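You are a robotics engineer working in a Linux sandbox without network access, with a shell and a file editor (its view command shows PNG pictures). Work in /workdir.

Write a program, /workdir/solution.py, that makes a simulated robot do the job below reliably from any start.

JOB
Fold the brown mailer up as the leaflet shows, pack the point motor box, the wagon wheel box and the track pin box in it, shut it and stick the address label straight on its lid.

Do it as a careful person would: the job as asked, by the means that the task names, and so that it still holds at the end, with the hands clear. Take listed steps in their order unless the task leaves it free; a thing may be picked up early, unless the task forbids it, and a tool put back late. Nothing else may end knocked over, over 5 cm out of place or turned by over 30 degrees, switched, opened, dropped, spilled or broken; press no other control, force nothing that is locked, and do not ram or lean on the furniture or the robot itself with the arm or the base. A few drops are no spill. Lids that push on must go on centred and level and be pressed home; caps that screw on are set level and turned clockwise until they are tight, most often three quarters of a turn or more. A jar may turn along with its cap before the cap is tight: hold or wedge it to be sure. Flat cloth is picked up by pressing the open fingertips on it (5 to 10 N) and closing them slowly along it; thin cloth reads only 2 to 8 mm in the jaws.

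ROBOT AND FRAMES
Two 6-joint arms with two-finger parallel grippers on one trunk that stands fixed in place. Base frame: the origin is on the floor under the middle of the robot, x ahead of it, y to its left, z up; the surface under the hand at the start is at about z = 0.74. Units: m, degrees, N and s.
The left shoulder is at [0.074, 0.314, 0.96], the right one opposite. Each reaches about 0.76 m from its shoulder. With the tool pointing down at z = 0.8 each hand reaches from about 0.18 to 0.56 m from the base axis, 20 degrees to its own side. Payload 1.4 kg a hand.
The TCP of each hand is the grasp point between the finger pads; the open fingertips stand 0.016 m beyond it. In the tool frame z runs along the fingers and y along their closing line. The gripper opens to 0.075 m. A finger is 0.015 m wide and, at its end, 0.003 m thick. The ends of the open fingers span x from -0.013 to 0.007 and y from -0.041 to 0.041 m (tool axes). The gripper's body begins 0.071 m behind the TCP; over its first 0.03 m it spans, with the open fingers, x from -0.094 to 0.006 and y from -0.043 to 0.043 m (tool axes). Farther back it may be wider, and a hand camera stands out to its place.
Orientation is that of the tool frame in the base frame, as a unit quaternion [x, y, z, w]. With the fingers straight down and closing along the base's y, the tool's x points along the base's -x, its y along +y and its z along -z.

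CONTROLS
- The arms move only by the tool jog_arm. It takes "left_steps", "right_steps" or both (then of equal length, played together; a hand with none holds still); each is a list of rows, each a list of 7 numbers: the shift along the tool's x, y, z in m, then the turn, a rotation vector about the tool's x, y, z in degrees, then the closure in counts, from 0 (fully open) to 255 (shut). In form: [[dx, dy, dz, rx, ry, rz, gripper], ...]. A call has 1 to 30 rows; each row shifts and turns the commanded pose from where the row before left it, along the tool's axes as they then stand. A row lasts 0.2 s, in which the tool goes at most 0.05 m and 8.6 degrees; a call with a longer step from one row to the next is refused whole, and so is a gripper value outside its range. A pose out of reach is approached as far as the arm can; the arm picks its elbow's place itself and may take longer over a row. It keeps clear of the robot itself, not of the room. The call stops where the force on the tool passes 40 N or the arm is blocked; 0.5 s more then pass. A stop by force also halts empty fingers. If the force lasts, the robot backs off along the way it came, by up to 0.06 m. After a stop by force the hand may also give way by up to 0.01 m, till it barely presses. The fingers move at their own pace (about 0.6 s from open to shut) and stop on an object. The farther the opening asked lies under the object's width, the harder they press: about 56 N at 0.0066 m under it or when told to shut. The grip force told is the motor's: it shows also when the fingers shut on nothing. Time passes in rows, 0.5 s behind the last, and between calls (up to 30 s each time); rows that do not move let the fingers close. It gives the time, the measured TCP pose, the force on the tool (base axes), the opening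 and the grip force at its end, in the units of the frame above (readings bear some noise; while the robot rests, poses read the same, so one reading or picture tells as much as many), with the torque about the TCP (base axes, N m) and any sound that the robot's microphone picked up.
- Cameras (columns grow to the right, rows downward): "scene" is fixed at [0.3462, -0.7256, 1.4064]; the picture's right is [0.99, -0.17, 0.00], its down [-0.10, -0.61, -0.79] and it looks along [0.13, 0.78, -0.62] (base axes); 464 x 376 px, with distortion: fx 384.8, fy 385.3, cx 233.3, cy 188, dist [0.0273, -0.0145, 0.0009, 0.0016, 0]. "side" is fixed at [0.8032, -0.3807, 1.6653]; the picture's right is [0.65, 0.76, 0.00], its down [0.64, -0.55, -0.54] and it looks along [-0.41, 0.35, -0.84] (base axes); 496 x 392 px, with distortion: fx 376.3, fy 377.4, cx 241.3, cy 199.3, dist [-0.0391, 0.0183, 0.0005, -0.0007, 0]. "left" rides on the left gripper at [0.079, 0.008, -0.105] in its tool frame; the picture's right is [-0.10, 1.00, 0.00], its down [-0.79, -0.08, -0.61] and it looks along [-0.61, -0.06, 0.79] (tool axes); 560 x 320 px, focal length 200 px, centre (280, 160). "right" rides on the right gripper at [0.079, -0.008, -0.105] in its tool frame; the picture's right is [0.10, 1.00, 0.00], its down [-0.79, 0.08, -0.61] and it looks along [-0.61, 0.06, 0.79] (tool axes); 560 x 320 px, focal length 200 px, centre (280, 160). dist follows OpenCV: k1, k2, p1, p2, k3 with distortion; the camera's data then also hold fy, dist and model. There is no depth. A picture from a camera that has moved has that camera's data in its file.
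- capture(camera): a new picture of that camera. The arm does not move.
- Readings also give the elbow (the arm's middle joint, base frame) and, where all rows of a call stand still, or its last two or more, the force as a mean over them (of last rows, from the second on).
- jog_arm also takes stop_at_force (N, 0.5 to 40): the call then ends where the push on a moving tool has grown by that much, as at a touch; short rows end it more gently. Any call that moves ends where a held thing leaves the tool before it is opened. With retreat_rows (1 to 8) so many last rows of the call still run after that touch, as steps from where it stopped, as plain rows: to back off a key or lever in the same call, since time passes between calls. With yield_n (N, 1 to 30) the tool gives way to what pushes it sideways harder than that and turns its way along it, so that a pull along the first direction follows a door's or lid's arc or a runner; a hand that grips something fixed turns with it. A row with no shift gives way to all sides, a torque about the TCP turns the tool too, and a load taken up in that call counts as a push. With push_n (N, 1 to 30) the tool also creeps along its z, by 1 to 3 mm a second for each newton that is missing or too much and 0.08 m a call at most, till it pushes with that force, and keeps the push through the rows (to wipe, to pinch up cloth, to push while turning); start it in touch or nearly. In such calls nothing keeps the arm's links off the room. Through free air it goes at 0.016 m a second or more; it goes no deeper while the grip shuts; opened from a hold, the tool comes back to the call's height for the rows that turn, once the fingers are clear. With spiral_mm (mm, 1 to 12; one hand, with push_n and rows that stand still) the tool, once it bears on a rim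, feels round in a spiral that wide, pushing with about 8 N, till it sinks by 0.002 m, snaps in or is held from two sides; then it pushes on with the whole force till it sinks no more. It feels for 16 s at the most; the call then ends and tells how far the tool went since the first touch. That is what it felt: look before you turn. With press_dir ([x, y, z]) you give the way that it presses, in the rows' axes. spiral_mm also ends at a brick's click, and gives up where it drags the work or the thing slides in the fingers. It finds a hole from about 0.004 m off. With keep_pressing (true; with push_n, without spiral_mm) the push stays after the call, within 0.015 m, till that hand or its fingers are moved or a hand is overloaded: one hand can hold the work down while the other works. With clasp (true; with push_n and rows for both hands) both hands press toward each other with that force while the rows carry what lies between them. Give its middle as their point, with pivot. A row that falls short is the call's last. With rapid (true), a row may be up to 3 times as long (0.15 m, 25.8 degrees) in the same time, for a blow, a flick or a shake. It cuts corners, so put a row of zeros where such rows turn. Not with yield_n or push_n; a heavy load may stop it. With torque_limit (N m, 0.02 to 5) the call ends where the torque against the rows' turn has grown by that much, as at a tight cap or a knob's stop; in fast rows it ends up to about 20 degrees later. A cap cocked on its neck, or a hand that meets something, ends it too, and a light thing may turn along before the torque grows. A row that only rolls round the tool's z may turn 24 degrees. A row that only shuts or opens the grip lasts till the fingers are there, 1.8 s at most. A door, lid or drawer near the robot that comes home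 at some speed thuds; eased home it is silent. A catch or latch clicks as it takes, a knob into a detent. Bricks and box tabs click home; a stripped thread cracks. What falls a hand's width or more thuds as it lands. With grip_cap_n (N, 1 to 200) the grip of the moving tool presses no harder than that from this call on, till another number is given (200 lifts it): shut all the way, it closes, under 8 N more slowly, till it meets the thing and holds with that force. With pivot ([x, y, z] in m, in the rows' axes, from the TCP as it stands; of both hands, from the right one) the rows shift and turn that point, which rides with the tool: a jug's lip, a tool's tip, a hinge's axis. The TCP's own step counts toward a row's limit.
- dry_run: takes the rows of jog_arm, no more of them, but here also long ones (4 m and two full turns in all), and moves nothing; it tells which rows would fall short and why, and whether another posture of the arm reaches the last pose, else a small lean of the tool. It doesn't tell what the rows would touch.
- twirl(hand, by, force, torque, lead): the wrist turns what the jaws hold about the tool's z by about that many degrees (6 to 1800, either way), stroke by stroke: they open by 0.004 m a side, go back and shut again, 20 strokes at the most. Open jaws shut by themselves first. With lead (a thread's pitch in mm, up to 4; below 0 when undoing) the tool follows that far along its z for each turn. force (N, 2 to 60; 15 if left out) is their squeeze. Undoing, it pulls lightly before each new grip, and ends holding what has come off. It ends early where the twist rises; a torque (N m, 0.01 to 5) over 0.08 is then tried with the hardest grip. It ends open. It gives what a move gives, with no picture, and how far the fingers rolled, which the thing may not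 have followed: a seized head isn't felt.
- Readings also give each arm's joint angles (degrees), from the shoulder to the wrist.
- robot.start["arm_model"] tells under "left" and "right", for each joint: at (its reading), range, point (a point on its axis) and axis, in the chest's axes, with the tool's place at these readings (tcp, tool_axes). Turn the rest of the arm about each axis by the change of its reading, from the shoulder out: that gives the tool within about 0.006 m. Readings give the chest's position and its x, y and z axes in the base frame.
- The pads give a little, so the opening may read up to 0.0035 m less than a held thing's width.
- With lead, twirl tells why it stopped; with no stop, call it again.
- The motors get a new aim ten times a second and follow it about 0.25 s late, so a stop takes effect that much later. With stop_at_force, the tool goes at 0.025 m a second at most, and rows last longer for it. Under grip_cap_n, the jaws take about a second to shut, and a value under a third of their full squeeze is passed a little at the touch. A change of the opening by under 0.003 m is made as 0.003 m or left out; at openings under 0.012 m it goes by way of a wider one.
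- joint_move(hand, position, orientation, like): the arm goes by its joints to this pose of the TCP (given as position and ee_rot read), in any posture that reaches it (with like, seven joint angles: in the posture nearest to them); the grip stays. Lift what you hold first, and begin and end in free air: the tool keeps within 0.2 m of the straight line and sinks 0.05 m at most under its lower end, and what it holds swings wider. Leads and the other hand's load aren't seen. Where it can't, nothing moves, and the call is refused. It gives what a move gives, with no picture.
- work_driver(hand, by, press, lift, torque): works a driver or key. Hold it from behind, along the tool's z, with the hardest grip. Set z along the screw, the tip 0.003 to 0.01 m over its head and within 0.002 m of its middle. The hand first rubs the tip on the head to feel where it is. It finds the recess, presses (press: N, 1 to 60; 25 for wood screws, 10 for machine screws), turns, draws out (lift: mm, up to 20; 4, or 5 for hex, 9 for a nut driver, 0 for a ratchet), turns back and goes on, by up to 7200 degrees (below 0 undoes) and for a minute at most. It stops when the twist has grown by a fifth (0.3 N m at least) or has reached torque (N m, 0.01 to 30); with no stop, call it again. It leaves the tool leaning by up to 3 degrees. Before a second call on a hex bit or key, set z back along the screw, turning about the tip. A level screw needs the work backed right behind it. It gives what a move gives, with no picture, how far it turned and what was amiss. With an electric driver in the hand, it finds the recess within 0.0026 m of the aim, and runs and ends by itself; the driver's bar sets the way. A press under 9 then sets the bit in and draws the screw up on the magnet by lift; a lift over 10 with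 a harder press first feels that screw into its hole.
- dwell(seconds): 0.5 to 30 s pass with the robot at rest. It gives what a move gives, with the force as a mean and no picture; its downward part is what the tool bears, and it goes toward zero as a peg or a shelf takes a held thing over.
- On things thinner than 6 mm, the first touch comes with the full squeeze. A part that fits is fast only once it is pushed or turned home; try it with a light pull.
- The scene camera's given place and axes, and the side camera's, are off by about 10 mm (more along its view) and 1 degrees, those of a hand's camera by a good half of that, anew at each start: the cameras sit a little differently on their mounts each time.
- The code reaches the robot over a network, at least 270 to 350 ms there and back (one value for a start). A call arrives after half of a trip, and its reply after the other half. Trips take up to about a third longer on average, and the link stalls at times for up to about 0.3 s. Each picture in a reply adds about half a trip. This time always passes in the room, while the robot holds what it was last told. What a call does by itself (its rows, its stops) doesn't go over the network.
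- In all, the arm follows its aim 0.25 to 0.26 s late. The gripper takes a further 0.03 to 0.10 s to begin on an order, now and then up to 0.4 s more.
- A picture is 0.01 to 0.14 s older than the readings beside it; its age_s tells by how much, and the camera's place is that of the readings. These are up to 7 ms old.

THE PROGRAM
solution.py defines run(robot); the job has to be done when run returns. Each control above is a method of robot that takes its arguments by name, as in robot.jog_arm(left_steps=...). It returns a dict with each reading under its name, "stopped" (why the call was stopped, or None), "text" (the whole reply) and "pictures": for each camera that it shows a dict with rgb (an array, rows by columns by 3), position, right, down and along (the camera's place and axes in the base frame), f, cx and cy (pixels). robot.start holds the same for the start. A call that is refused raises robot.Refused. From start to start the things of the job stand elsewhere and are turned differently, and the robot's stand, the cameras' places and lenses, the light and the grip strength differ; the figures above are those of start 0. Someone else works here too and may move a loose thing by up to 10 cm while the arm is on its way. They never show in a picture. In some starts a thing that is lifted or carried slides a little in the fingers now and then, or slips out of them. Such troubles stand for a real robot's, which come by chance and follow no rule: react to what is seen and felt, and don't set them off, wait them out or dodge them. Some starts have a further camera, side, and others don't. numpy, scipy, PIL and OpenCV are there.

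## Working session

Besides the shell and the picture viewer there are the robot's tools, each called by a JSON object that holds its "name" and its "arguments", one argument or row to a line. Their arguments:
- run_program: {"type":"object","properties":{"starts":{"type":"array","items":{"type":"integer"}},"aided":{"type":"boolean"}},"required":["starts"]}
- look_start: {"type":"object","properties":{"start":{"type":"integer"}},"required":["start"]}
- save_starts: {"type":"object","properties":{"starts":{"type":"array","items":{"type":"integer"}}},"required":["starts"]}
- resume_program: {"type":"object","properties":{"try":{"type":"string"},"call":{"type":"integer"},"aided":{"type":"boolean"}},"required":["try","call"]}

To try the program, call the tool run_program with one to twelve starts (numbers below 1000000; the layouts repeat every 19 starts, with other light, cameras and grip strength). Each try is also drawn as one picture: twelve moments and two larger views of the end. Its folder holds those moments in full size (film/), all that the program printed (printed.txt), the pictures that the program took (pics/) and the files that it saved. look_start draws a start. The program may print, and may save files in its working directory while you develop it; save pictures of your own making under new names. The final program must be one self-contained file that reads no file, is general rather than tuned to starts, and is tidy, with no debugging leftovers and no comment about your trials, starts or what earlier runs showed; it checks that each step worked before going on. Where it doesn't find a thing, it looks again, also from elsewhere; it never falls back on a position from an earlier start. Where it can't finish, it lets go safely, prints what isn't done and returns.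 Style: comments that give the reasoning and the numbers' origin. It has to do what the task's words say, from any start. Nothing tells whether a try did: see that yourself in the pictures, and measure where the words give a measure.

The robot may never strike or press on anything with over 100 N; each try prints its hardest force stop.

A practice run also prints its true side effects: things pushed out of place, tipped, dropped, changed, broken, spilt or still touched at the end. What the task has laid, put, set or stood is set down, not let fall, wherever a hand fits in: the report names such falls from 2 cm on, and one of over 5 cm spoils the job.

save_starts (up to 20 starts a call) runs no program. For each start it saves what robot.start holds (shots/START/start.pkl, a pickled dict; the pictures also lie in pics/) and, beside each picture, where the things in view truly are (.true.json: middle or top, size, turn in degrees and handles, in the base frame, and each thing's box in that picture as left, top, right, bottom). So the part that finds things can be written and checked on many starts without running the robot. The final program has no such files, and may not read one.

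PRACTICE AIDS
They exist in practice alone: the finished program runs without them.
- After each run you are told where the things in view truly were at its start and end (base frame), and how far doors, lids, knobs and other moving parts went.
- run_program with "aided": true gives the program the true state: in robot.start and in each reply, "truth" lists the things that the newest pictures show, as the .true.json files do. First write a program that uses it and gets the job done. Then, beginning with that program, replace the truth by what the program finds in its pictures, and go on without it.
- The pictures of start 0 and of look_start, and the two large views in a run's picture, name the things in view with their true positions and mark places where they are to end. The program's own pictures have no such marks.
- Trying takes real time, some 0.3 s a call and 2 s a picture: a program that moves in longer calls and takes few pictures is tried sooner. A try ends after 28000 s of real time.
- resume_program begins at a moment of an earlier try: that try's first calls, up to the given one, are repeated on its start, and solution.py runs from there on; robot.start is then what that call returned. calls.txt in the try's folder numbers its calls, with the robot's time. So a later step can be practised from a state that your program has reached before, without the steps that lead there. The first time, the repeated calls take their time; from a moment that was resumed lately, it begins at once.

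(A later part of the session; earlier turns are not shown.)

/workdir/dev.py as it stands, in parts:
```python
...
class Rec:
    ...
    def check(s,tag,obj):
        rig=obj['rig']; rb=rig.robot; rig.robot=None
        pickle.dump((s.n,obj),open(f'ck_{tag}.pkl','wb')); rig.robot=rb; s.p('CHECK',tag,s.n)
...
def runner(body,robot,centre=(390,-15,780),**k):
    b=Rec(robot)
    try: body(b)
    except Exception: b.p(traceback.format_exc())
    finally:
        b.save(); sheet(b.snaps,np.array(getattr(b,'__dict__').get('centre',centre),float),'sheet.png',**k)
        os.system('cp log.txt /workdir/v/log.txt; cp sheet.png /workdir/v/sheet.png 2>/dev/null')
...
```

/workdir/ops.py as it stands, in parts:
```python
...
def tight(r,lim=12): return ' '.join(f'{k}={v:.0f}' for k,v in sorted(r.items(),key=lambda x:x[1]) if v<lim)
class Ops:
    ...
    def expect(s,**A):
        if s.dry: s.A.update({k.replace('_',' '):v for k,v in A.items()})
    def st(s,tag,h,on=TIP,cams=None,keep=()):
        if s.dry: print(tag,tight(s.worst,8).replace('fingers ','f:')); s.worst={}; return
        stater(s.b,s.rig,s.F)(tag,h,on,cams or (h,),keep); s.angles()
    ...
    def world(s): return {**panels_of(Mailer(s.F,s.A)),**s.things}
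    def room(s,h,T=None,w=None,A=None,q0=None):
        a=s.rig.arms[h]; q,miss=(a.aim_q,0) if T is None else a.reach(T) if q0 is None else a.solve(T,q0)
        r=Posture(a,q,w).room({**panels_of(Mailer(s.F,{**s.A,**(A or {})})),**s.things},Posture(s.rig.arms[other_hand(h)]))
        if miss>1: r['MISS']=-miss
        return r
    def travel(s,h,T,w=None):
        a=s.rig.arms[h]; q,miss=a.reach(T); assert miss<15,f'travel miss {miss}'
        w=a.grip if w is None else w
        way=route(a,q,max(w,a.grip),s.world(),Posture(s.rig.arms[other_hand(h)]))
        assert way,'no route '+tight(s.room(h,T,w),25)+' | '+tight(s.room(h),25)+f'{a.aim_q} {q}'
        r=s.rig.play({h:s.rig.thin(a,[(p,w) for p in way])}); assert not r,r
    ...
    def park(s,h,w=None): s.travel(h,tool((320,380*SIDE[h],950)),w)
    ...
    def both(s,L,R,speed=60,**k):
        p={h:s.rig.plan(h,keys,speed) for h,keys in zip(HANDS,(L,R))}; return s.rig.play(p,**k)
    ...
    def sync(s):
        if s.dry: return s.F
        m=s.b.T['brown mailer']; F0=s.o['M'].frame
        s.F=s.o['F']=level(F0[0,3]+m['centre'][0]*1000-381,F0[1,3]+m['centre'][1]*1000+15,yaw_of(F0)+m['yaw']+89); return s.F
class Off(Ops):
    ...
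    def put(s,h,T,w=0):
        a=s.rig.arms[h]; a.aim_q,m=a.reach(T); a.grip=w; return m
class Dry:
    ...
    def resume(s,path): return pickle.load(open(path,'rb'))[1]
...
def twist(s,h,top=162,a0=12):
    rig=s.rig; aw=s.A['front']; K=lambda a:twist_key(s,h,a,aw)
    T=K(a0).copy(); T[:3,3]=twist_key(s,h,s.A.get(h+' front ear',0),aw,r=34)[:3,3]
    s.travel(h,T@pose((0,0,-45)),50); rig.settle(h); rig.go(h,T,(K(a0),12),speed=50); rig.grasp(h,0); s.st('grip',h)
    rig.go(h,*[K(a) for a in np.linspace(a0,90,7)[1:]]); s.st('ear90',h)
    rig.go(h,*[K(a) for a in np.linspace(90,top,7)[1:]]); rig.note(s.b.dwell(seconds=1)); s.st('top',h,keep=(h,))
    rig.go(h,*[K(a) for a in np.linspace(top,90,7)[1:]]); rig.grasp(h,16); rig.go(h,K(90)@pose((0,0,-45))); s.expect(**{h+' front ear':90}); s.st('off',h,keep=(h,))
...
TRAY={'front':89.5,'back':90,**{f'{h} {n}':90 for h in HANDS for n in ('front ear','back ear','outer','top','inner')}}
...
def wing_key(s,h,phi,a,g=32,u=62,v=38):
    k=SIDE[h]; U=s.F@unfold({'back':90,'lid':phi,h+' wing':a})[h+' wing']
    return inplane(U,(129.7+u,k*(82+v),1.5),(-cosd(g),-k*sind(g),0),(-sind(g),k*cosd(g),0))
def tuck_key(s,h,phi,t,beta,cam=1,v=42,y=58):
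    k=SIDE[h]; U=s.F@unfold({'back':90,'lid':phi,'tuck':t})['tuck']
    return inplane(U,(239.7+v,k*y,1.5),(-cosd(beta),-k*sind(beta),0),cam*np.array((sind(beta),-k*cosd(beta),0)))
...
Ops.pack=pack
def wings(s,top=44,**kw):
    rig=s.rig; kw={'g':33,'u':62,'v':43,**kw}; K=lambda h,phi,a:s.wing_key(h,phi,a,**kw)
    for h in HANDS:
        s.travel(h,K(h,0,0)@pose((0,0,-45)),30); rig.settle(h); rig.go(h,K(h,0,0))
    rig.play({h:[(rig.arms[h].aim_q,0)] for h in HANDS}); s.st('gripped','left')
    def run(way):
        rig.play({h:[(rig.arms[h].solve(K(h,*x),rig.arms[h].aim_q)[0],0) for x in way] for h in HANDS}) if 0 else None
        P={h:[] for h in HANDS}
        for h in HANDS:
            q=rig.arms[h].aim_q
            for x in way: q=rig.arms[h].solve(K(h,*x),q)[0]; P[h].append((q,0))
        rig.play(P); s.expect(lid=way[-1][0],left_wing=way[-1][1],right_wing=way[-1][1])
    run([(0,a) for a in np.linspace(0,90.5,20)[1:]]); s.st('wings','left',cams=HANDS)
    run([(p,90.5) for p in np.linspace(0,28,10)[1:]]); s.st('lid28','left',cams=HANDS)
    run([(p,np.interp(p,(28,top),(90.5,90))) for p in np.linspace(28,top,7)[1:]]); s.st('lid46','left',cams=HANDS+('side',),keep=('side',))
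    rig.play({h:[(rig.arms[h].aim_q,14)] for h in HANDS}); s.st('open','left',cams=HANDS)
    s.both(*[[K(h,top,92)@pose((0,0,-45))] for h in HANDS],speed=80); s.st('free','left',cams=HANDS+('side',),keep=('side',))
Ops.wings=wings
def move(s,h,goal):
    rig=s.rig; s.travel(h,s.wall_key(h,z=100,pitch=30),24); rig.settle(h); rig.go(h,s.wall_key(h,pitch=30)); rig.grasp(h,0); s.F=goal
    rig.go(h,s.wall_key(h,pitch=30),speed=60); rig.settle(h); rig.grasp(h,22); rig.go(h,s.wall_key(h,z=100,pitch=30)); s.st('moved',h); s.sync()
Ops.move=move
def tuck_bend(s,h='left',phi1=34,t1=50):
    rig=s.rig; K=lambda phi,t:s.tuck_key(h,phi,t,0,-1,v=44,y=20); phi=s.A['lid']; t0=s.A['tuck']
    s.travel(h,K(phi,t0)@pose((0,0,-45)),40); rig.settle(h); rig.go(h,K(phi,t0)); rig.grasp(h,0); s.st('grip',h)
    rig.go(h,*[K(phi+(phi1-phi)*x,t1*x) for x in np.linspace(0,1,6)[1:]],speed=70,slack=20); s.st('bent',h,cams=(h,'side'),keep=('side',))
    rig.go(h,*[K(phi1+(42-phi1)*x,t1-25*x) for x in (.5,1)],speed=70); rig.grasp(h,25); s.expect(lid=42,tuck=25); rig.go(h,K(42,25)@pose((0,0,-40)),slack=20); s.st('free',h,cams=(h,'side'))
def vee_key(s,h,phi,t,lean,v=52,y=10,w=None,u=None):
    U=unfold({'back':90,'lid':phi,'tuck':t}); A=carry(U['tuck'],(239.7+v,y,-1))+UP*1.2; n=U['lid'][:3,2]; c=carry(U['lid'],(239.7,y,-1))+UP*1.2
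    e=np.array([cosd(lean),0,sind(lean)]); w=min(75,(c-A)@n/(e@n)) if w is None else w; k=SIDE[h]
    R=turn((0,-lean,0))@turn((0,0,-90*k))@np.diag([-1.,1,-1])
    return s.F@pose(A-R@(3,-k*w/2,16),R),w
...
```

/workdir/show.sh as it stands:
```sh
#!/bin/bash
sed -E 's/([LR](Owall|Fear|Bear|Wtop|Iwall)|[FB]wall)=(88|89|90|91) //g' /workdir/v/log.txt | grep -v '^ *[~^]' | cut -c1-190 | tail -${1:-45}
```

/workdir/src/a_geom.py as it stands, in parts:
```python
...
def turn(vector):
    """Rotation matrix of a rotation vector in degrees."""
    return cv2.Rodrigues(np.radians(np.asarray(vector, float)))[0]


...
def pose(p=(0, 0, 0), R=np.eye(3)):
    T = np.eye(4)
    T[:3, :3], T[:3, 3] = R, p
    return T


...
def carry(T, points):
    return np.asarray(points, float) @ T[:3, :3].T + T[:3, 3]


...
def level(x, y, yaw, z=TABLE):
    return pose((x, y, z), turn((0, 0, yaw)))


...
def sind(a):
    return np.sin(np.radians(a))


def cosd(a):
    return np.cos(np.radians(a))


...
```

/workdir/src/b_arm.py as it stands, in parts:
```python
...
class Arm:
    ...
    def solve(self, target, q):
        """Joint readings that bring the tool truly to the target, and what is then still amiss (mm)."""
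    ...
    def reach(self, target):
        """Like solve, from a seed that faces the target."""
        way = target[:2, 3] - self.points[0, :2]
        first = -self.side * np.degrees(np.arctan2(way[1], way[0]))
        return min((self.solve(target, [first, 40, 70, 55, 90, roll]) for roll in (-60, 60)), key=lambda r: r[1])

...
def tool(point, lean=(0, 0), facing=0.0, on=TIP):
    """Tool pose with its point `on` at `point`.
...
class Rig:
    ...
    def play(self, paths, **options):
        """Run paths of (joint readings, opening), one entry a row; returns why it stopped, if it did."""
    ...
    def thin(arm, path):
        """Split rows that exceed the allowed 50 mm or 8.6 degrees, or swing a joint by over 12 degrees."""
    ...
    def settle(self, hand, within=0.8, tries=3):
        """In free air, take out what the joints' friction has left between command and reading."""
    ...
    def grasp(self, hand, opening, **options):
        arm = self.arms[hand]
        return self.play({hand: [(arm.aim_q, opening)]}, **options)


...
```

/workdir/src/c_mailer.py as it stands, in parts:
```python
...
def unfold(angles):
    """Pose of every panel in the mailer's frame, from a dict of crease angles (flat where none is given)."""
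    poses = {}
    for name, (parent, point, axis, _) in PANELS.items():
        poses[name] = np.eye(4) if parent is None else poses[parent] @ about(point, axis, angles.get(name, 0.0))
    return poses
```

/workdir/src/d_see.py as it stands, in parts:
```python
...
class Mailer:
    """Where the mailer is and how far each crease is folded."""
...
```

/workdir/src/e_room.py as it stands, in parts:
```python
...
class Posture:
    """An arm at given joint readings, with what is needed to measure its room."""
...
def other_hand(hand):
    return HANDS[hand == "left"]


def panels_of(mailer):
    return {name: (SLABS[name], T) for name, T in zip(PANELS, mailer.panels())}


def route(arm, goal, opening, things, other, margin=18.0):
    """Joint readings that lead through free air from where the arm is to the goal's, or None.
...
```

```bash
cd /workdir
python3 - <<'E'
import re
s=open('ops.py').read()
a=s.index('def wings('); b=s.index('Ops.wings=wings')
s=s[:a]+'''def wings(s,top=44,pre=62,**kw):
    rig=s.rig; kw={'g':33,'u':62,'v':43,**kw}; K=lambda h,phi,a:s.wing_key(h,phi,a,**kw)
    for h in HANDS:
        s.travel(h,K(h,0,0)@pose((0,0,-45)),30); rig.settle(h); rig.go(h,K(h,0,0))
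    rig.play({h:[(rig.arms[h].aim_q,0)] for h in HANDS}); s.st('gripped','left')
    def run(way):
        P={h:[] for h in HANDS}
        for h in HANDS:
            q=rig.arms[h].aim_q
            for x in way: q=rig.arms[h].solve(K(h,*x),q)[0]; P[h].append((q,0))
        rig.play(P); s.expect(lid=way[-1][0],left_wing=way[-1][1],right_wing=way[-1][1])
    run([(p,0) for p in np.linspace(0,pre,13)[1:]]); s.st('pre','left',cams=HANDS)
    run([(p,0) for p in np.linspace(pre,10,11)[1:]]); s.st('pre','left',cams=HANDS)
    run([(10,a) for a in np.linspace(0,90.5,20)[1:]]); s.st('wings','left',cams=HANDS)
    run([(p,90.5) for p in np.linspace(10,28,6)[1:]]); s.st('lid28','left',cams=HANDS)
    run([(p,np.interp(p,(28,top),(90.5,90))) for p in np.linspace(28,top,7)[1:]]); s.st('lid46','left',cams=HANDS+('side',),keep=('side',))
    rig.play({h:[(rig.arms[h].aim_q,24)] for h in HANDS}); s.st('open','left',cams=HANDS)
    s.both(*[[K(h,top,90)@pose((0,0,-45))] for h in HANDS],speed=80); s.expect(lid=31,left_wing=87,right_wing=87); s.st('free','left',cams=HANDS+('side',),keep=('side',))
'''+s[b:]
a=s.index('def vee_key(')
s=s[:a]+'''def vee_key(s,h,phi,t,v=40,d=32,y=0,lean=None,w=None,keep='A'):
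    U=unfold({'back':90,'lid':phi,'tuck':t}); k=SIDE[h]
    A=carry(U['tuck'],(239.7+v,y,0))+UP*1.2; B=carry(U['lid'],(239.7-d,y,0))+UP*1.2
    lean=np.degrees(np.arctan2(*(B-A)[[2,0]])) if lean is None else lean; w=np.linalg.norm(B-A) if w is None else w
    R=turn((0,-lean,0))@turn((0,0,-90*k))@np.diag([-1.,1,-1])
    return s.F@pose(A-R@(3,k*w/2,16) if keep=='A' else B-R@(3,-k*w/2,16),R),w
Ops.vee_key=vee_key
def shut(s,h='left'):
    rig=s.rig; K=lambda *a,**k:s.vee_key(h,*a,**k); p0=s.A['lid']
    def leg(way,tag,n=3,speed=50,keep=()):
        for x in way: rig.go(h,K(*x),speed=speed) if s.dry else None; s.expect(lid=x[0],tuck=x[1])
        if not s.dry: rig.go(h,*[K(*x) for x in way],speed=speed)
        s.st(tag,h,cams=(h,'side'),keep=keep)
    T,w=K(p0-6,0,lean=-5,w=72); s.travel(h,pose((10,0,20))@T,w); rig.settle(h)
    rig.go(h,*[K(p,0,lean=np.interp(p,(30,86),(-5,-4)),w=72) for p in np.linspace(p0-6,86,9)],speed=80); s.expect(lid=86); s.st('flat',h,cams=(h,'side'),keep=(h,))
    leg([(86,15),(86,30),(85,45),(84,58)],'58',keep=(h,)); leg([(81,68),(77,78),(72,85)],'85',keep=(h,))
    leg([(64,93),(55,101),(49,107)],'107'); leg([(46,113),(46,120)],'120',keep=(h,)); leg([(52,119),(58,117),(62,115)],'in',keep=(h,'side'))
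    rig.go(h,K(62,115,lean=30,w=56,keep='B'),K(63,115,lean=15,w=75,keep='B'),speed=50); s.expect(tuck=105); s.st('off',h)
    rig.go(h,*[K(p,90,lean=np.interp(p,(63,90),(15,0)),w=75,keep='B') for p in (70,77,84,90)],speed=50); s.expect(lid=90,tuck=90); s.st('shut',h,cams=(h,'side'),keep=(h,))
    rig.go(h,K(93,90,lean=0,w=75,keep='B'),speed=30); s.st('pressed',h)
    rig.go(h,pose((0,0,70))@K(90,90,lean=0,w=75,keep='B')[0],speed=50); s.st('free',h,cams=(h,'side'),keep=(h,'side'))
Ops.shut=shut
'''
open('ops.py','w').write(s)
E
cat > solution.py <<'E'
import sys; sys.path.insert(0,'/workdir')
from ops import *
def body(b):
    o=b.resume('/workdir/runs/061_start0/ck_packed.pkl'); s=Ops(b,o); rig=s.rig; h='left'
    s.move(h,level(475,-10,0)); s.wings(); s.sync(); s.park('right'); b.check('wings',o)
    s.shut(); s.sync(); b.check('shut',o)
def run(robot): runner(body,robot,centre=(475,-10,820),size=300,span=380,cols=4)
if __name__=='__main__': body(Dry())
E
python3 solution.py
```

```text
moved f:left outer=-4 f:left inner=-4 f:left top=-4 f:left front ear=-4 f:front=-3
gripped f:left wing=-2 f:right wing=-2
pre f:left wing=2 f:right wing=2
pre f:right wing=1 f:left wing=1
wings f:left wing=-2 f:right wing=-2 tuck=7
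lid28 f:right wing=-2 f:left wing=-2
lid46 f:right wing=-2 f:left wing=-2 f:right top=8
open tuck=6 f:right top=8
free Traceback (most recent call last):
  File "/workdir/solution.py", line 8, in <module>
    if __name__=='__main__': body(Dry())
                             ~~~~^^^^^^^
  File "/workdir/solution.py", line 6, in body
    s.shut(); s.sync(); b.check('shut',o)
    ~~~~~~^^
  File "/workdir/ops.py", line 303, in shut
    T,w=K(p0-6,0,lean=-5,w=72); s.travel(h,pose((10,0,20))@T,w); rig.settle(h)
                                ~~~~~~~~^^^^^^^^^^^^^^^^^^^^^^^
  File "/workdir/ops.py", line 33, in travel
    a=s.rig.arms[h]; q,miss=a.reach(T); assert miss<15,f'travel miss {miss}'
                                               ^^^^^^^
AssertionError: travel miss 58.829940307849526
```

```bash
cd /workdir; sed -i "s/A-R@(3,k\*w\/2,16) if keep=='A' else B-R@(3,-k\*w\/2,16)/A-R@(3,-k*w\/2,16) if keep=='A' else B-R@(3,k*w\/2,16)/" ops.py; cat > t15.py <<'E'
from ops import *
s=Off(level(450,0,0),dict(TRAY)); L,R=[s.rig.arms[h] for h in HANDS]
for X,Y in ((440,-10),(475,-10)):
  s.F=level(X,Y,0)
  for y in (0,40):
   for lean in (-5,5,15):
    T,w=s.vee_key('left',25,0,y=y,lean=lean,w=72); T=pose((10,0,20))@T; q,m=L.reach(T)
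    print(X,y,lean,round(m),q,tight(Posture(L,q,w).room(panels_of(Mailer(s.F,{**TRAY,'lid':31,'left wing':88,'right wing':88})))))
E
python3 t15.py
```

```text
440 0 -5 61 [ 39.7  57.4  22.   86.5  87.8 -51.2] fingers tuck=9
440 0 5 41 [ 41.7  56.3  22.   86.5  94.1 -50.5] 
440 0 15 23 [ 44.   55.5  22.   86.5 100.7 -49. ] 
440 40 -5 58 [ 36.4  57.4  22.   86.5  88.3 -53. ] 
440 40 5 37 [ 38.3  56.2  22.   86.5  94.  -52.3] 
440 40 15 17 [ 40.4  55.3  22.   86.5 100.1 -50.9] 
475 0 -5 75 [ 37.5  57.5  22.   86.5  87.9 -55.2] fingers tuck=-2
475 0 5 58 [ 39.5  56.4  22.   86.5  93.8 -54.6] fingers tuck=-1
475 0 15 46 [ 41.6  55.6  22.   86.5  99.9 -53.1] fingers tuck=2
475 40 -5 63 [ 34.3  57.5  22.   86.5  88.3 -57. ] fingers tuck=5
475 40 5 42 [ 36.1  56.3  22.   86.5  93.7 -56.4] 
475 40 15 24 [ 38.1  55.4  22.   86.5  99.4 -54.9] 
```

```bash
cd /workdir; python3 - <<'E'
s=open('ops.py').read()
s=s.replace("lean=None,w=None,keep='A'):","lean=None,w=None,keep='A',tilt=20):").replace("R=turn((0,-lean,0))@turn((0,0,-90*k))@np.diag([-1.,1,-1])\n    return s.F@pose(A-R@(3,-k*w/2,16) if keep=='A' else B-R@(3,k*w/2,16),R),w","R=turn((0,-lean,0))@turn((-k*tilt,0,0))@turn((0,0,-90*k))@np.diag([-1.,1,-1])\n    return s.F@pose(A-R@(8,-k*w/2,16) if keep=='A' else B-R@(8,k*w/2,16),R),w")
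open('ops.py','w').write(s)
E
cat > t15.py <<'E'
from ops import *
s=Off(level(450,0,0),dict(TRAY)); L,R=[s.rig.arms[h] for h in HANDS]
for X,Y in ((455,-10),(475,-10)):
  s.F=level(X,Y,0)
  for tilt in (15,25,35):
   for lean in (0,10):
    T,w=s.vee_key('left',25,0,y=10,lean=lean,w=72,tilt=tilt); T=pose((10,0,10))@T; q,m=L.reach(T)
    print(X,tilt,lean,round(m),q,tight(Posture(L,q,w).room(panels_of(Mailer(s.F,{**TRAY,'lid':31,'left wing':88,'right wing':88})))))
E
python3 t15.py
```

```text
455 15 0 30 [ 34.9  56.7  22.   84.4  77.9 -53.6] 
455 15 10 11 [ 37.1  55.6  22.   82.6  84.  -53.5] 
455 25 0 16 [ 31.8  56.5  22.   83.1  69.  -54.6] 
455 25 10 0 [ 33.9  49.6  33.1  75.   74.7 -55.3] 
455 35 0 2 [ 28.7  56.8  22.   82.   59.8 -56.1] 
455 35 10 0 [ 30.5  39.3  53.9  59.7  65.  -56.5] 
475 15 0 39 [ 33.7  57.2  22.   81.7  77.7 -54.6] fingers tuck=8
475 15 10 19 [ 35.8  56.2  22.   79.8  83.7 -54.8] 
475 25 0 25 [ 30.7  57.1  22.   80.3  68.7 -55.2] 
475 25 10 5 [ 32.6  55.9  22.   78.7  74.3 -56.4] 
475 35 0 11 [ 27.6  57.5  22.   79.1  59.5 -56.1] 
475 35 10 0 [ 29.3  46.   42.1  65.2  64.5 -57.7] 
```

```bash
cd /workdir; python3 - <<'E'
s=open('ops.py').read()
s=s.replace("keep='A',tilt=20","keep='A',tilt=15").replace("y=0,lean=None","y=10,lean=None")
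s=s.replace("T,w=K(p0-6,0,lean=-5,w=72); s.travel(h,pose((10,0,20))@T,w)","T,w=K(p0-6,0,lean=10,w=72,tilt=30); s.travel(h,pose((10,0,10))@T,w)")
s=s.replace("K(p,0,lean=np.interp(p,(30,86),(-5,-4)),w=72)","K(p,0,lean=np.interp(p,(30,86),(10,-4)),w=72,tilt=np.interp(p,(30,86),(30,15)))")
open('ops.py','w').write(s)
E
sed -i 's/level(475,-10,0)/level(468,-10,0)/' solution.py; python3 solution.py
```

```text
moved f:left inner=-4 f:left outer=-4 f:left front ear=-4 f:left top=-4 f:front=-3
gripped f:left wing=-2 f:right wing=-2
pre f:left wing=2 f:right wing=2
pre f:right wing=1 f:left wing=1
wings f:left wing=-2 f:right wing=-2 tuck=7
lid28 f:right wing=-2 f:left wing=-2
lid46 f:right wing=-2 f:left wing=-2 f:right top=8
open tuck=6 f:right top=8
free 
flat tuck=-17 f:lid=-8 f:tuck=-8 lid=4
58 f:tuck=-1 f:lid=1
85 f:tuck=-1 f:lid=5 f:front=6
107 f:tuck=-1 f:front=6 f:lid=6
120 f:tuck=-1 f:lid=0
in f:lid=-1 f:tuck=0
off f:lid=-1
shut f:lid=-1
pressed f:lid=-1
free f:lid=6
```

{"name": "resume_program", "arguments": {
  "try": "061_start0",
  "call": 573,
  "aided": true
}}

```text
start 0: the program ran to its end; ended at 951 s after 79 calls; force stops 0; side effects: none; picture: runs/063_start0/film.png
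truly, at the start (base frame, m): brown mailer middle [0.381, -0.015, 0.741], turned -89.0 degrees; point motor box middle [0.573, 0.393, 0.754], turned -5.0 degrees; brown mailer inside top [0.385, -0.015, 0.743], turned -89.0 degrees; wagon wheel box middle [0.565, 0.311, 0.754], turned -5.0 degrees; track pin box middle [0.557, 0.229, 0.754], turned -5.0 degrees; address label middle [0.507, -0.368, 0.815], turned -97.0 degrees; brown mailer right front ear middle [0.291, -0.131, 0.741], turned to -0.0 degrees (shut 90.0, open 0.0); brown mailer front wall middle [0.288, -0.016, 0.741], turned to 0.0 degrees (shut 90.0, open 0.0); brown mailer right outer wall middle [0.382, -0.145, 0.741], turned to -0.0 degrees (shut 90.0, open 0.0); brown mailer right wall top middle [0.383, -0.185, 0.741], turned to 0.0 degrees (shut 90.0, open 0.0); brown mailer right inner wall middle [0.383, -0.224, 0.741], turned to 0.0 degrees (shut 90.0, open 0.0); brown mailer right back ear middle [0.474, -0.13, 0.741], turned to 0.0 degrees (shut 90.0, open 0.0); brown mailer back wall middle [0.474, -0.014, 0.741], turned to -0.0 degrees (shut 90.0, open 0.0); brown mailer left front ear middle [0.288, 0.099, 0.741], turned to -0.0 degrees (shut 90.0, open 0.0); brown mailer left outer wall middle [0.38, 0.115, 0.741], turned to -0.0 degrees (shut 90.0, open 0.0); brown mailer left back ear middle [0.472, 0.101, 0.741], turned to 0.0 degrees (shut 90.0, open 0.0)
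truly, at the end (base frame, m): brown mailer middle [0.495, -0.01, 0.742], turned -90.0 degrees; brown mailer inside top [0.499, -0.01, 0.743], turned -90.0 degrees; wagon wheel box middle [0.501, 0.044, 0.751], turned -7.0 degrees; track pin box middle [0.497, -0.009, 0.751], turned -1.0 degrees; address label middle [0.507, -0.368, 0.815], turned -97.0 degrees; brown mailer tuck flap middle [0.412, -0.01, 0.842], turned to 17.8 degrees (shut 90.0, open 0.0); brown mailer lid middle [0.498, -0.01, 0.829], turned to 73.8 degrees (shut 90.0, open 0.0); brown mailer front wall middle [0.439, -0.01, 0.778], turned to 90.8 degrees (shut 90.0, open 0.0); brown mailer left wall top middle [0.496, 0.08, 0.814], turned to 94.8 degrees (shut 90.0, open 0.0); brown mailer right lid wing middle [0.49, -0.093, 0.802], turned to 88.9 degrees (shut 90.0, open 0.0); brown mailer right wall top middle [0.495, -0.101, 0.814], turned to 94.8 degrees (shut 90.0, open 0.0); brown mailer left outer wall middle [0.496, 0.083, 0.778], turned to 89.7 degrees (shut 90.0, open 0.0); brown mailer right outer wall middle [0.495, -0.104, 0.778], turned to 89.7 degrees (shut 90.0, open 0.0); brown mailer back wall middle [0.551, -0.011, 0.778], turned to 91.0 degrees (shut 90.0, open 0.0); label feeder middle [0.55, -0.373, 0.777], turned -97.0 degrees; order board middle [0.566, 0.31, 0.743], turned -5.0 degrees
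truly, parts that move: brown mailer right front ear turns from 90 (shut) to 0 (open) degrees: -0 at the start, -0 to 89.5 on the way, 89.5 at the end; brown mailer front wall turns from 90 (shut) to 0 (open) degrees: 0 at the start, 0 to 91.1 on the way, 90.8 at the end; brown mailer right outer wall turns from 90 (shut) to 0 (open) degrees: -0 at the start, -0 to 89.7 on the way, 89.7 at the end; brown mailer right wall top turns from 90 (shut) to 0 (open) degrees: 0 at the start, 0 to 95.7 on the way, 94.8 at the end; brown mailer right inner wall turns from 90 (shut) to 0 (open) degrees: 0 at the start, 0 to 91.1 on the way, 84.5 at the end; brown mailer right back ear turns from 90 (shut) to 0 (open) degrees: 0 at the start, 0 to 0 on the way, 0 at the end; brown mailer back wall turns from 90 (shut) to 0 (open) degrees: -0 at the start, -0 to 91.1 on the way, 91 at the end; brown mailer left front ear turns from 90 (shut) to 0 (open) degrees: -0 at the start, -0 to 89.5 on the way, 89.5 at the end
```

```bash
cd /workdir; ./show.sh 40
```

```text
[586] moved [-12.4  92.7  97.5] [-0.1 -0.1 -0.9] w22 M=[473, -10, 741],0,t0
[598] gripped [ 55.  123.8 137.1] [0.4 0.3 0.6] w2 M=[472, -8, 742],0,t0
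[601] pre [  2.4 125.6 106.7] [-1.1  1.   4.5] w2 LWtop=96 LIwall=84 LLwing=-2 lid=60 RWtop=96 RLwing=-2 RIwall=84 M=[476, -7, 743],0,t1
[604] pre [ 45.6 124.5 137. ] [-1.9  0.5 -0.7] w2 LWtop=95 LIwall=84 lid=13 RWtop=95 RIwall=84 M=[470, -8, 747],0,t4
[607] wings [  2.   83.4 129.3] [0.5 1.7 0.5] w2 LWtop=95 LIwall=84 LLwing=89 lid=12 RWtop=95 RLwing=90 RIwall=84 M=[468, -7, 745],0,t3
[610] lid28 [-12.1  84.5 110.4] [1.2 1.  0.7] w2 LWtop=95 LIwall=84 LLwing=89 lid=27 Tflap=-4 RWtop=95 RLwing=91 RIwall=84 M=[472, -7, 742],1,t0
[614] lid46 [-18.   84.5  90.3] [1.2 0.5 1.9] w2 LWtop=95 LIwall=84 LLwing=89 lid=44 Tflap=-4 RWtop=95 RLwing=92 RIwall=84 M=[474, -7, 742],1,t0
[617] open [-18.6  82.7  90.8] [0.3 0.2 1.1] w24 LWtop=95 LLwing=88 lid=38 Tflap=-1 RWtop=95 RLwing=88 RFear=90
[621] free [-62.7  81.5 100.8] [ 0.7 -0.9 -1.2] w24 LLwing=88 lid=38 Tflap=-1 RWtop=95 RLwing=88 M=[474, -7, 742],1,t0
CHECK wings 622
[627] flat [-53.    3.5  86.2] [-1.7  1.1  1.4] w72 LWtop=95 LIwall=84 LLwing=89 lid=84 Tflap=3 RWtop=95 RLwing=89 M=[472, -6, 742],1,t0
[630] 58 [-47.7   5.2  73.7] [-0.8  0.7  8.5] w64 LWtop=95 LIwall=84 LLwing=89 lid=87 Tflap=44 RWtop=95 RLwing=89 RFear=90
[633] 85 [-40.9   4.3  83.7] [-1.4 -0.4 -0.3] w55 LWtop=95 LIwall=85 LLwing=89 lid=87 Tflap=24 RWtop=95 RLwing=89 RFear=90
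[636] 107 [-21.    4.4 120.3] [-1.7  1.1 -1.1] w46 LWtop=95 LIwall=85 LLwing=89 lid=78 Tflap=21 RWtop=95 RLwing=89 M=[496, -10, 742],0,t0
[639] 120 [-16.2   4.6 120.2] [ 1.6 -0.8 -0.1] w39 LWtop=95 LIwall=85 LLwing=89 lid=78 Tflap=21 RWtop=95 RLwing=89 M=[496, -10, 742],0,t0
[642] in [-24.5   5.  100.6] [ 1.2 -0.2  1.5] w42 LWtop=95 LIwall=85 LLwing=89 lid=84 Tflap=21 RWtop=95 RLwing=89 RFear=90
[644] off [-46.8   3.7 102. ] [-1.2  0.6  0.8] w74 LWtop=95 LLwing=89 lid=78 Tflap=21 RWtop=95 RLwing=89 M=[495, -10, 742],0,t0
[647] shut [-54.6   3.1  79.2] [-0.8  1.8  2. ] w74 LWtop=95 LIwall=85 LLwing=89 lid=88 Tflap=20 RWtop=95 RLwing=89 M=[495, -10, 741],0,t0
[649] pressed [-54.6   3.3  78.3] [-2.  -0.3  9.3] w74 LWtop=95 LIwall=85 LLwing=89 lid=88 Tflap=18 RWtop=95 RLwing=89 M=[495, -10, 741],0,t0
[652] free [-57.3   4.7 144.5] [ 0.5 -0.3 -0.4] w74 LWtop=95 LIwall=85 LLwing=89 lid=74 Tflap=18 RWtop=95 RLwing=89 M=[495, -10, 742],0,t0
CHECK shut 652
```

View /workdir/v/sheet.png

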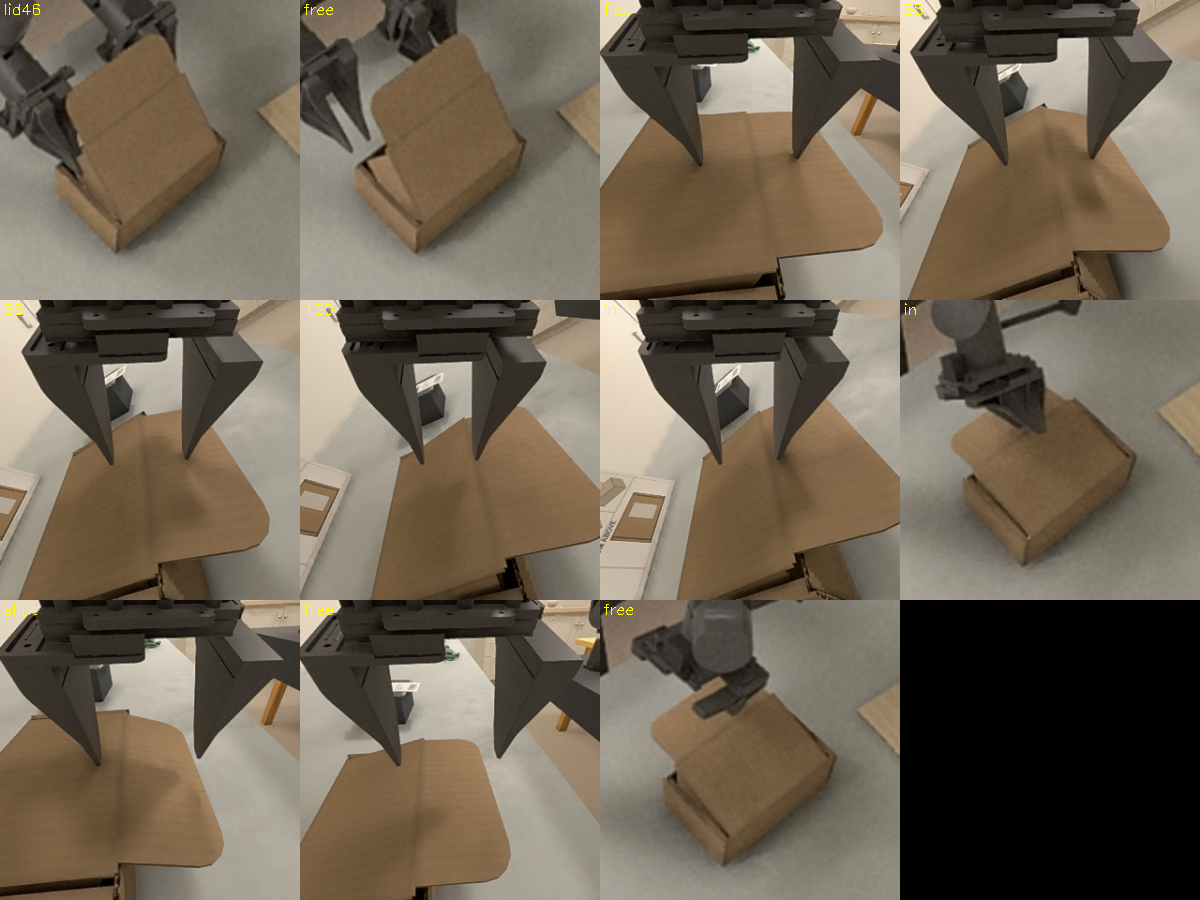

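```bash
cd /workdir
cat > t15.py <<'E'
from ops import *
s=Off(level(450,0,0),dict(TRAY)); h='left'; a=s.rig.arms[h]; s.put('right',tool((320,-380,950)))
for X,Y,yaw in ((440,-10,0),(470,-10,0),(470,-50,0),(470,-10,-12),(470,-10,12)):
  s.F=level(X,Y,yaw)
  for beta,cam in ((90,-1),(86,1),(95,1)):
    out=[];q=None
    for phi,t in ((40,0),(40,20),(40,40),(40,60),(40,75),(45,85),(46,98)):
        T=s.tuck_key(h,phi,t,beta,cam,v=42,y=62)
        q,m=a.reach(T) if q is None else a.solve(T,q)
        if t==0 and cam==1: q,m=min([a.solve(T,[10,50,100,j4,10,j6]) for j4 in (-80,0,80) for j6 in (-100,100)],key=lambda r:r[1])
        r=Posture(a,q,4).room(panels_of(Mailer(s.F,{**TRAY,'tuck':t,'lid':phi,'left wing':88})))
        r={k:v for k,v in r.items() if k!='fingers tuck'}; k=min(r,key=r.get)
        out.append(f"{t}:{'M%.0f'%m if m>2 else ''}{(k.replace('fingers ','f:').replace('left ','')+'%.0f'%r[k]) if r[k]<6 else ''}")
        if t==0: q0=q
    print(X,Y,yaw,beta,cam,' '.join(out),np.round(q0).astype(int),np.round(q).astype(int))
E
python3 t15.py
```

```text
440 -10 0 90 -1 0: 20: 40:M5 60:M8 75:M40 85:M75f:wing-1 98:M110f:top-3 [ 12  26 143 -79  12 -40] [  12   62  130  -86    7 -116]
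440 -10 0 86 1 0:M6 20: 40: 60: 75:M5 85:M8 98:M10f:wing4 [ 10  39 128 -53  12 116] [ 10  47 130 -86  12  36]
440 -10 0 95 1 0:M18 20:M8 40: 60: 75: 85:f:wing5 98:f:wing3 [ 10  44 121 -52   5 116] [ 11  40 125 -47   9   9]
470 -10 0 90 -1 0: 20: 40:M2 60:M5 75:M27 85:M64f:wing1 98:M126f:wing-2 [ 11  30 136 -75  11 -40] [  10   59  117  -86    4 -116]
470 -10 0 86 1 0:M5 20: 40: 60: 75: 85:M5 98:M8f:wing4 [  9  42 120 -49  12 116] [ 10  51 122 -86  12  39]
470 -10 0 95 1 0:M18 20:M8 40: 60: 75: 85:f:wing5 98:f:wing3 [  9  47 113 -47   4 116] [ 10  43 117 -39   8   6]
470 -50 0 90 -1 0: 20: 40:M2 60:M6 75:M21 85:M60f:wing-0 98:M94f:outer-4 [ 17  31 133 -74  17 -40] [  17   67  120  -86   12 -116]
470 -50 0 86 1 0:M12 20: 40: 60: 75: 85:M3 98:M6f:wing4 [ 14  43 117 -46  17 116] [ 15  53 119 -86  17  40]
470 -50 0 95 1 0:M24 20:M9 40: 60: 75: 85:f:wing5 98:f:wing3 [ 14  48 110 -45   9 116] [ 15  46 116 -53  13  18]
470 -10 -12 90 -1 0:M15 20:M17 40:M18 60:M19 75:M28 85:M58f:wing0 98:M92f:wing-5 [   9   31  106   30    4 -116] [  11   60  115  -86    4 -116]
470 -10 -12 86 1 0: 20:M4 40:M8 60:M10 75:M11 85:M13 98:M16f:wing4 [ 8 60 71 70  4 29] [  9  56 110 -86   4  46]
470 -10 -12 95 1 0:M24 20:M23 40:M21 60:M18 75:M15f:wing6 85:M11f:wing5 98:M7f:wing3 [ 9 66 61 86  4 16] [ 10  65  62  86   6 -88]
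470 -10 12 90 -1 0: 20:M3 40:M11 60:M17 75:M37 85:M76f:wing5 98:M113f:lid-5 [ 17  24 146 -81  29 -40] [  16   49  134  -86   20 -116]
470 -10 12 86 1 0:M22 20: 40: 60:M5 75:M7 85:M11 98:M13f:wing3 [ 11  35 131 -53  24 116] [ 13  45 134 -86  26  34]
470 -10 12 95 1 0:M33 20:M10 40: 60: 75: 85:f:wing5 98:f:wing3 [ 10  40 125 -54  16 116] [ 13  41 131 -72  22  26]
```

```bash
cd /workdir; python3 - <<'E'
s=open('ops.py').read()
a=s.index('def tuck_bend(')
s=s[:a]+'''def tuck_bend(s,h='left',t1=98,beta=90):
    rig=s.rig; K=lambda phi,t:s.tuck_key(h,phi,t,beta,1,v=44,y=62); phi=s.A['lid']; t0=s.A['tuck']; a=rig.arms[h]; k=SIDE[h]
    T=K(phi,t0+14); T[:3,3]=K(phi,t0)[:3,3]
    q=a.solve(T@pose((0,0,-40)),[10*k,50,110,-50,90-80*k,110*k])[0]
    way=route(a,q,40,s.world(),Posture(rig.arms[other_hand(h)])); rig.play({h:rig.thin(a,[(p,40) for p in way])}); rig.settle(h)
    rig.go(h,T,(K(phi+2,t0+14),10),speed=60,slack=20); rig.grasp(h,0); s.st('grip',h,keep=(h,))
    def leg(way):
        rig.go(h,*[K(*x) for x in way],speed=70,slack=20); s.expect(lid=way[-1][0],tuck=way[-1][1])
    leg([(41,27),(42,40),(44,55),(46,70)]); s.st('70',h,cams=(h,'side')); leg([(47,84),(48,t1)]); s.st('bent',h,cams=(h,'side'),keep=(h,'side'))
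    leg([(47,84),(45,70),(43,54)]); rig.grasp(h,25); rig.go(h,K(43,54)@pose((0,0,-40)),slack=20); s.st('free',h,cams=(h,'side'))
def vee_key(s,h,phi,t,v=48,d=36,y=10,lean=None,w=None,keep='A',tilt=25):
    U=unfold({'back':90,'lid':phi,'tuck':t}); k=SIDE[h]
    A=carry(U['tuck'],(239.7+v,y,0))+UP*1.2; B=carry(U['lid'],(239.7-d,y,0))+UP*1.2; n=U['lid'][:3,2]
    lean=max(0,np.degrees(np.arctan2(*(B-A)[[2,0]]))) if lean is None else lean
    w=np.clip((B-A)@n/(n@(cosd(lean),0,sind(lean))),0 if t>70 else 58,75) if w is None else w
    R=turn((0,-lean,0))@turn((-k*tilt,0,0))@turn((0,0,-90*k))@np.diag([-1.,1,-1])
    return s.F@pose(A-R@(8,-k*w/2,16) if keep=='A' else B-R@(8,k*w/2,16),R),w
Ops.vee_key=vee_key; Ops.tuck_bend=tuck_bend
def shut(s,h='left'):
    rig=s.rig; K=lambda *a,**k:s.vee_key(h,*a,**k); p0=s.A['lid']
    def leg(way,tag,n=3,speed=50,keep=()):
        for x in way: s.expect(lid=x[0],tuck=x[1]); rig.go(h,K(*x),speed=speed) if s.dry else None
        if not s.dry: rig.go(h,*[K(*x) for x in way],speed=speed)
        s.st(tag,h,cams=(h,'side'),keep=keep)
    s.travel(h,*K(p0,s.A['tuck']-15)); rig.settle(h)
    leg([(41,52),(42,66),(43,80)],'80',keep=(h,)); leg([(44,95),(45,108)],'108'); leg([(46,120)],'120',keep=(h,)); leg([(52,119),(56,118),(60,116)],'in',keep=(h,'side'))
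    rig.go(h,K(61,115,lean=28,w=58,keep='B'),K(63,115,lean=12,w=75,keep='B'),speed=50); s.expect(tuck=105); s.st('off',h)
    rig.go(h,*[K(p,90,lean=np.interp(p,(63,90),(12,0)),w=75,keep='B') for p in (70,77,84,90)],speed=50); s.expect(lid=90,tuck=90); s.st('shut',h,cams=(h,'side'),keep=(h,))
    rig.go(h,K(93,90,lean=0,w=75,keep='B'),speed=30); s.st('pressed',h)
    rig.go(h,pose((0,0,50))@K(90,90,lean=0,w=75,keep='B')[0],speed=50); s.st('free',h,cams=(h,'side'),keep=(h,'side'))
Ops.shut=shut
'''
open('ops.py','w').write(s)
E
cat > solution.py <<'E'
import sys; sys.path.insert(0,'/workdir')
from ops import *
def body(b):
    o=b.resume('/workdir/runs/063_start0/ck_wings.pkl'); s=Ops(b,o); rig=s.rig; h='left'
    s.tuck_bend(); s.sync(); b.check('bent',o)
    s.shut(); s.sync(); b.check('shut',o)
def run(robot): runner(body,robot,centre=(475,-10,820),size=300,span=380,cols=4)
if __name__=='__main__': body(Dry())
E
python3 solution.py
```

```text
grip f:tuck=0
70 f:tuck=7
bent f:tuck=-1 f:left wing=6
free f:tuck=-2 f:left wing=7 f:lid=7
80 f:tuck=1 f:lid=1
108 f:tuck=0 f:lid=1
120 f:tuck=0 f:lid=1
in f:tuck=-0 f:lid=1
off f:lid=-1 f:tuck=7 f:front=8
shut f:lid=-1
pressed f:lid=-1
free f:lid=7
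```

{"name": "resume_program", "arguments": {
  "try": "063_start0",
  "call": 622,
  "aided": true
}}

```text
start 0: the program ran to its end; ended at 943 s after 17 calls; force stops 0; side effects: none; picture: runs/064_start0/film.png
truly, at the start (base frame, m): brown mailer middle [0.381, -0.015, 0.741], turned -89.0 degrees; point motor box middle [0.573, 0.393, 0.754], turned -5.0 degrees; brown mailer inside top [0.385, -0.015, 0.743], turned -89.0 degrees; wagon wheel box middle [0.565, 0.311, 0.754], turned -5.0 degrees; track pin box middle [0.557, 0.229, 0.754], turned -5.0 degrees; address label middle [0.507, -0.368, 0.815], turned -97.0 degrees; brown mailer right front ear middle [0.291, -0.131, 0.741], turned to -0.0 degrees (shut 90.0, open 0.0); brown mailer front wall middle [0.288, -0.016, 0.741], turned to 0.0 degrees (shut 90.0, open 0.0); brown mailer right outer wall middle [0.382, -0.145, 0.741], turned to -0.0 degrees (shut 90.0, open 0.0); brown mailer right wall top middle [0.383, -0.185, 0.741], turned to 0.0 degrees (shut 90.0, open 0.0); brown mailer right inner wall middle [0.383, -0.224, 0.741], turned to 0.0 degrees (shut 90.0, open 0.0); brown mailer right back ear middle [0.474, -0.13, 0.741], turned to 0.0 degrees (shut 90.0, open 0.0); brown mailer back wall middle [0.474, -0.014, 0.741], turned to -0.0 degrees (shut 90.0, open 0.0); brown mailer left front ear middle [0.288, 0.099, 0.741], turned to -0.0 degrees (shut 90.0, open 0.0); brown mailer left outer wall middle [0.38, 0.115, 0.741], turned to -0.0 degrees (shut 90.0, open 0.0); brown mailer left back ear middle [0.472, 0.101, 0.741], turned to 0.0 degrees (shut 90.0, open 0.0)
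truly, at the end (base frame, m): brown mailer middle [0.592, -0.012, 0.742], turned -91.0 degrees; wagon wheel box middle [0.576, 0.051, 0.751], turned -1.0 degrees; address label middle [0.507, -0.368, 0.815], turned -97.0 degrees; brown mailer left front ear middle [0.562, 0.079, 0.777], turned to 89.5 degrees (shut 90.0, open 0.0); brown mailer left lid wing middle [0.597, 0.071, 0.843], turned to 87.7 degrees (shut 90.0, open 0.0); brown mailer left wall top middle [0.594, 0.079, 0.814], turned to 94.8 degrees (shut 90.0, open 0.0); brown mailer tuck flap middle [0.566, -0.011, 0.931], turned to 0.8 degrees (shut 90.0, open 0.0); brown mailer front wall middle [0.535, -0.01, 0.778], turned to 89.6 degrees (shut 90.0, open 0.0); brown mailer left outer wall middle [0.594, 0.082, 0.778], turned to 89.6 degrees (shut 90.0, open 0.0); brown mailer left inner wall middle [0.594, 0.075, 0.778], turned to 84.6 degrees (shut 90.0, open 0.0); brown mailer lid middle [0.616, -0.012, 0.859], turned to 35.1 degrees (shut 90.0, open 0.0); brown mailer right lid wing middle [0.592, -0.095, 0.843], turned to 87.8 degrees (shut 90.0, open 0.0); brown mailer right wall top middle [0.589, -0.102, 0.814], turned to 94.8 degrees (shut 90.0, open 0.0); brown mailer back wall middle [0.648, -0.013, 0.778], turned to 90.0 degrees (shut 90.0, open 0.0); label feeder middle [0.55, -0.373, 0.777], turned -97.0 degrees; order board middle [0.566, 0.31, 0.743], turned -5.0 degrees
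truly, parts that move: brown mailer right front ear turns from 90 (shut) to 0 (open) degrees: -0 at the start, -0 to 89.5 on the way, 89.5 at the end; brown mailer front wall turns from 90 (shut) to 0 (open) degrees: 0 at the start, 0 to 89.6 on the way, 89.6 at the end; brown mailer right outer wall turns from 90 (shut) to 0 (open) degrees: -0 at the start, -0 to 89.6 on the way, 89.6 at the end; brown mailer right wall top turns from 90 (shut) to 0 (open) degrees: 0 at the start, 0 to 95.7 on the way, 94.8 at the end; brown mailer right inner wall turns from 90 (shut) to 0 (open) degrees: 0 at the start, 0 to 91.1 on the way, 84.5 at the end; brown mailer right back ear turns from 90 (shut) to 0 (open) degrees: 0 at the start, 0 to 0 on the way, 0 at the end; brown mailer back wall turns from 90 (shut) to 0 (open) degrees: -0 at the start, -0 to 90.3 on the way, 90 at the end; brown mailer left front ear turns from 90 (shut) to 0 (open) degrees: -0 at the start, -0 to 89.5 on the way, 89.5 at the end
```

```bash
cd /workdir; sed -i 's/ | grep -v/ | sed -E "s\/[LR](Wtop|Iwall)=(8[45]|9[456]) \/\/g" | grep -v/' show.sh; ./show.sh 40
```

```text
[628] grip [-49.8  63.  186. ] [-0.5  0.4  0.5] w2 Tflap=9 LLwing=88 lid=41 RLwing=88 M=[481, -6, 745],-1,t3
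[631] 70 [-62.3  62.4 131.2] [1.1 0.3 0.3] w2 Tflap=13 LLwing=88 lid=37 RLwing=88 M=[597, -10, 818],-1,t62
[634] bent [-51.   62.8 110.3] [-0.1 -0.1  0.1] w2 Tflap=15 LLwing=88 lid=37 RLwing=88 M=[609, -9, 891],0,t90
[639] free [-61.3 101.3 150.7] [-0.5 -0.2  0.5] w25 lid=35 RLwing=88 M=[592, -12, 742],-1,t0
CHECK bent 639
Traceback (most recent call last):
  File "/workdir/dev.py", line 55, in runner
    try: body(b)
  File "solution.py", line 6, in body
    s.shut(); s.sync(); b.check('shut',o)
  File "/workdir/ops.py", line 309, in shut
    s.travel(h,*K(p0,s.A['tuck']-15)); rig.settle(h)
  File "/workdir/ops.py", line 33, in travel
    a=s.rig.arms[h]; q,miss=a.reach(T); assert miss<15,f'travel miss {miss}'
AssertionError: travel miss 61.89528684789442
```

View /workdir/v/sheet.png

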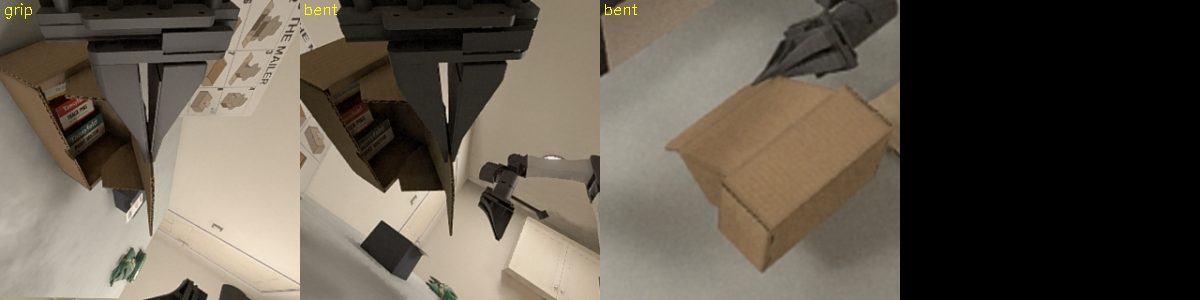

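```bash
cd /workdir
python3 - <<'E'
s=open('ops.py').read()
s=s.replace("""    T=K(phi,t0+14); T[:3,3]""","""    g=other_hand(h); U=s.F@unfold({'back':90,'lid':phi+1})['lid']; R=s.F[:3,:3]@turn((0,-6,0))@turn((k*25,0,0))@turn((0,0,90*k))@np.diag([-1.,1,-1])
    S=lambda z:pose(carry(U,(129.7+30,-k*35,z))+UP*1.2-R@(8,2*k,16),R)
    s.travel(g,S(-20),0); rig.settle(g); rig.go(g,S(0),speed=40); rig.settle(g); s.st('stop',g)
    T=K(phi,t0+14); T[:3,3]""")
s=s.replace("leg([(41,27),(42,40),(44,55),(46,70)])","leg([(41,27),(41,40),(41,55),(41,70)])").replace("leg([(47,84),(48,t1)])","leg([(41,84),(41,t1)])")
s=s.replace("leg([(47,84),(45,70),(43,54)]); rig.grasp(h,25); rig.go(h,K(43,54)@pose((0,0,-40)),slack=20);","leg([(41,84),(41,70),(41,54)]); rig.grasp(h,25); rig.go(h,K(41,54)@pose((0,0,-40)),slack=20); rig.go(g,S(-25)); s.expect(lid=39); s.park(g);")
open('ops.py','w').write(s)
E
python3 solution.py
```

```text
stop f:lid=1 tuck=4 lid=7
grip f:tuck=0
70 f:tuck=7
bent f:tuck=-2 f:left wing=6
free f:tuck=-1 f:left wing=7
80 f:tuck=1 f:lid=1
108 f:tuck=0 f:lid=1
120 f:tuck=0 f:lid=1
in f:tuck=-0 f:lid=1
off f:lid=-1 f:tuck=7 f:front=8
shut f:lid=-1
pressed f:lid=-1
free f:lid=7
```

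```bash
cd /workdir; sed -i 's/turn((0,-6,0))@turn((k\*25,0,0))/turn((k*30,0,0))/' ops.py; python3 solution.py | head -3
```

```text
stop f:lid=1 tuck=8
grip f:tuck=0
70 f:tuck=7
```

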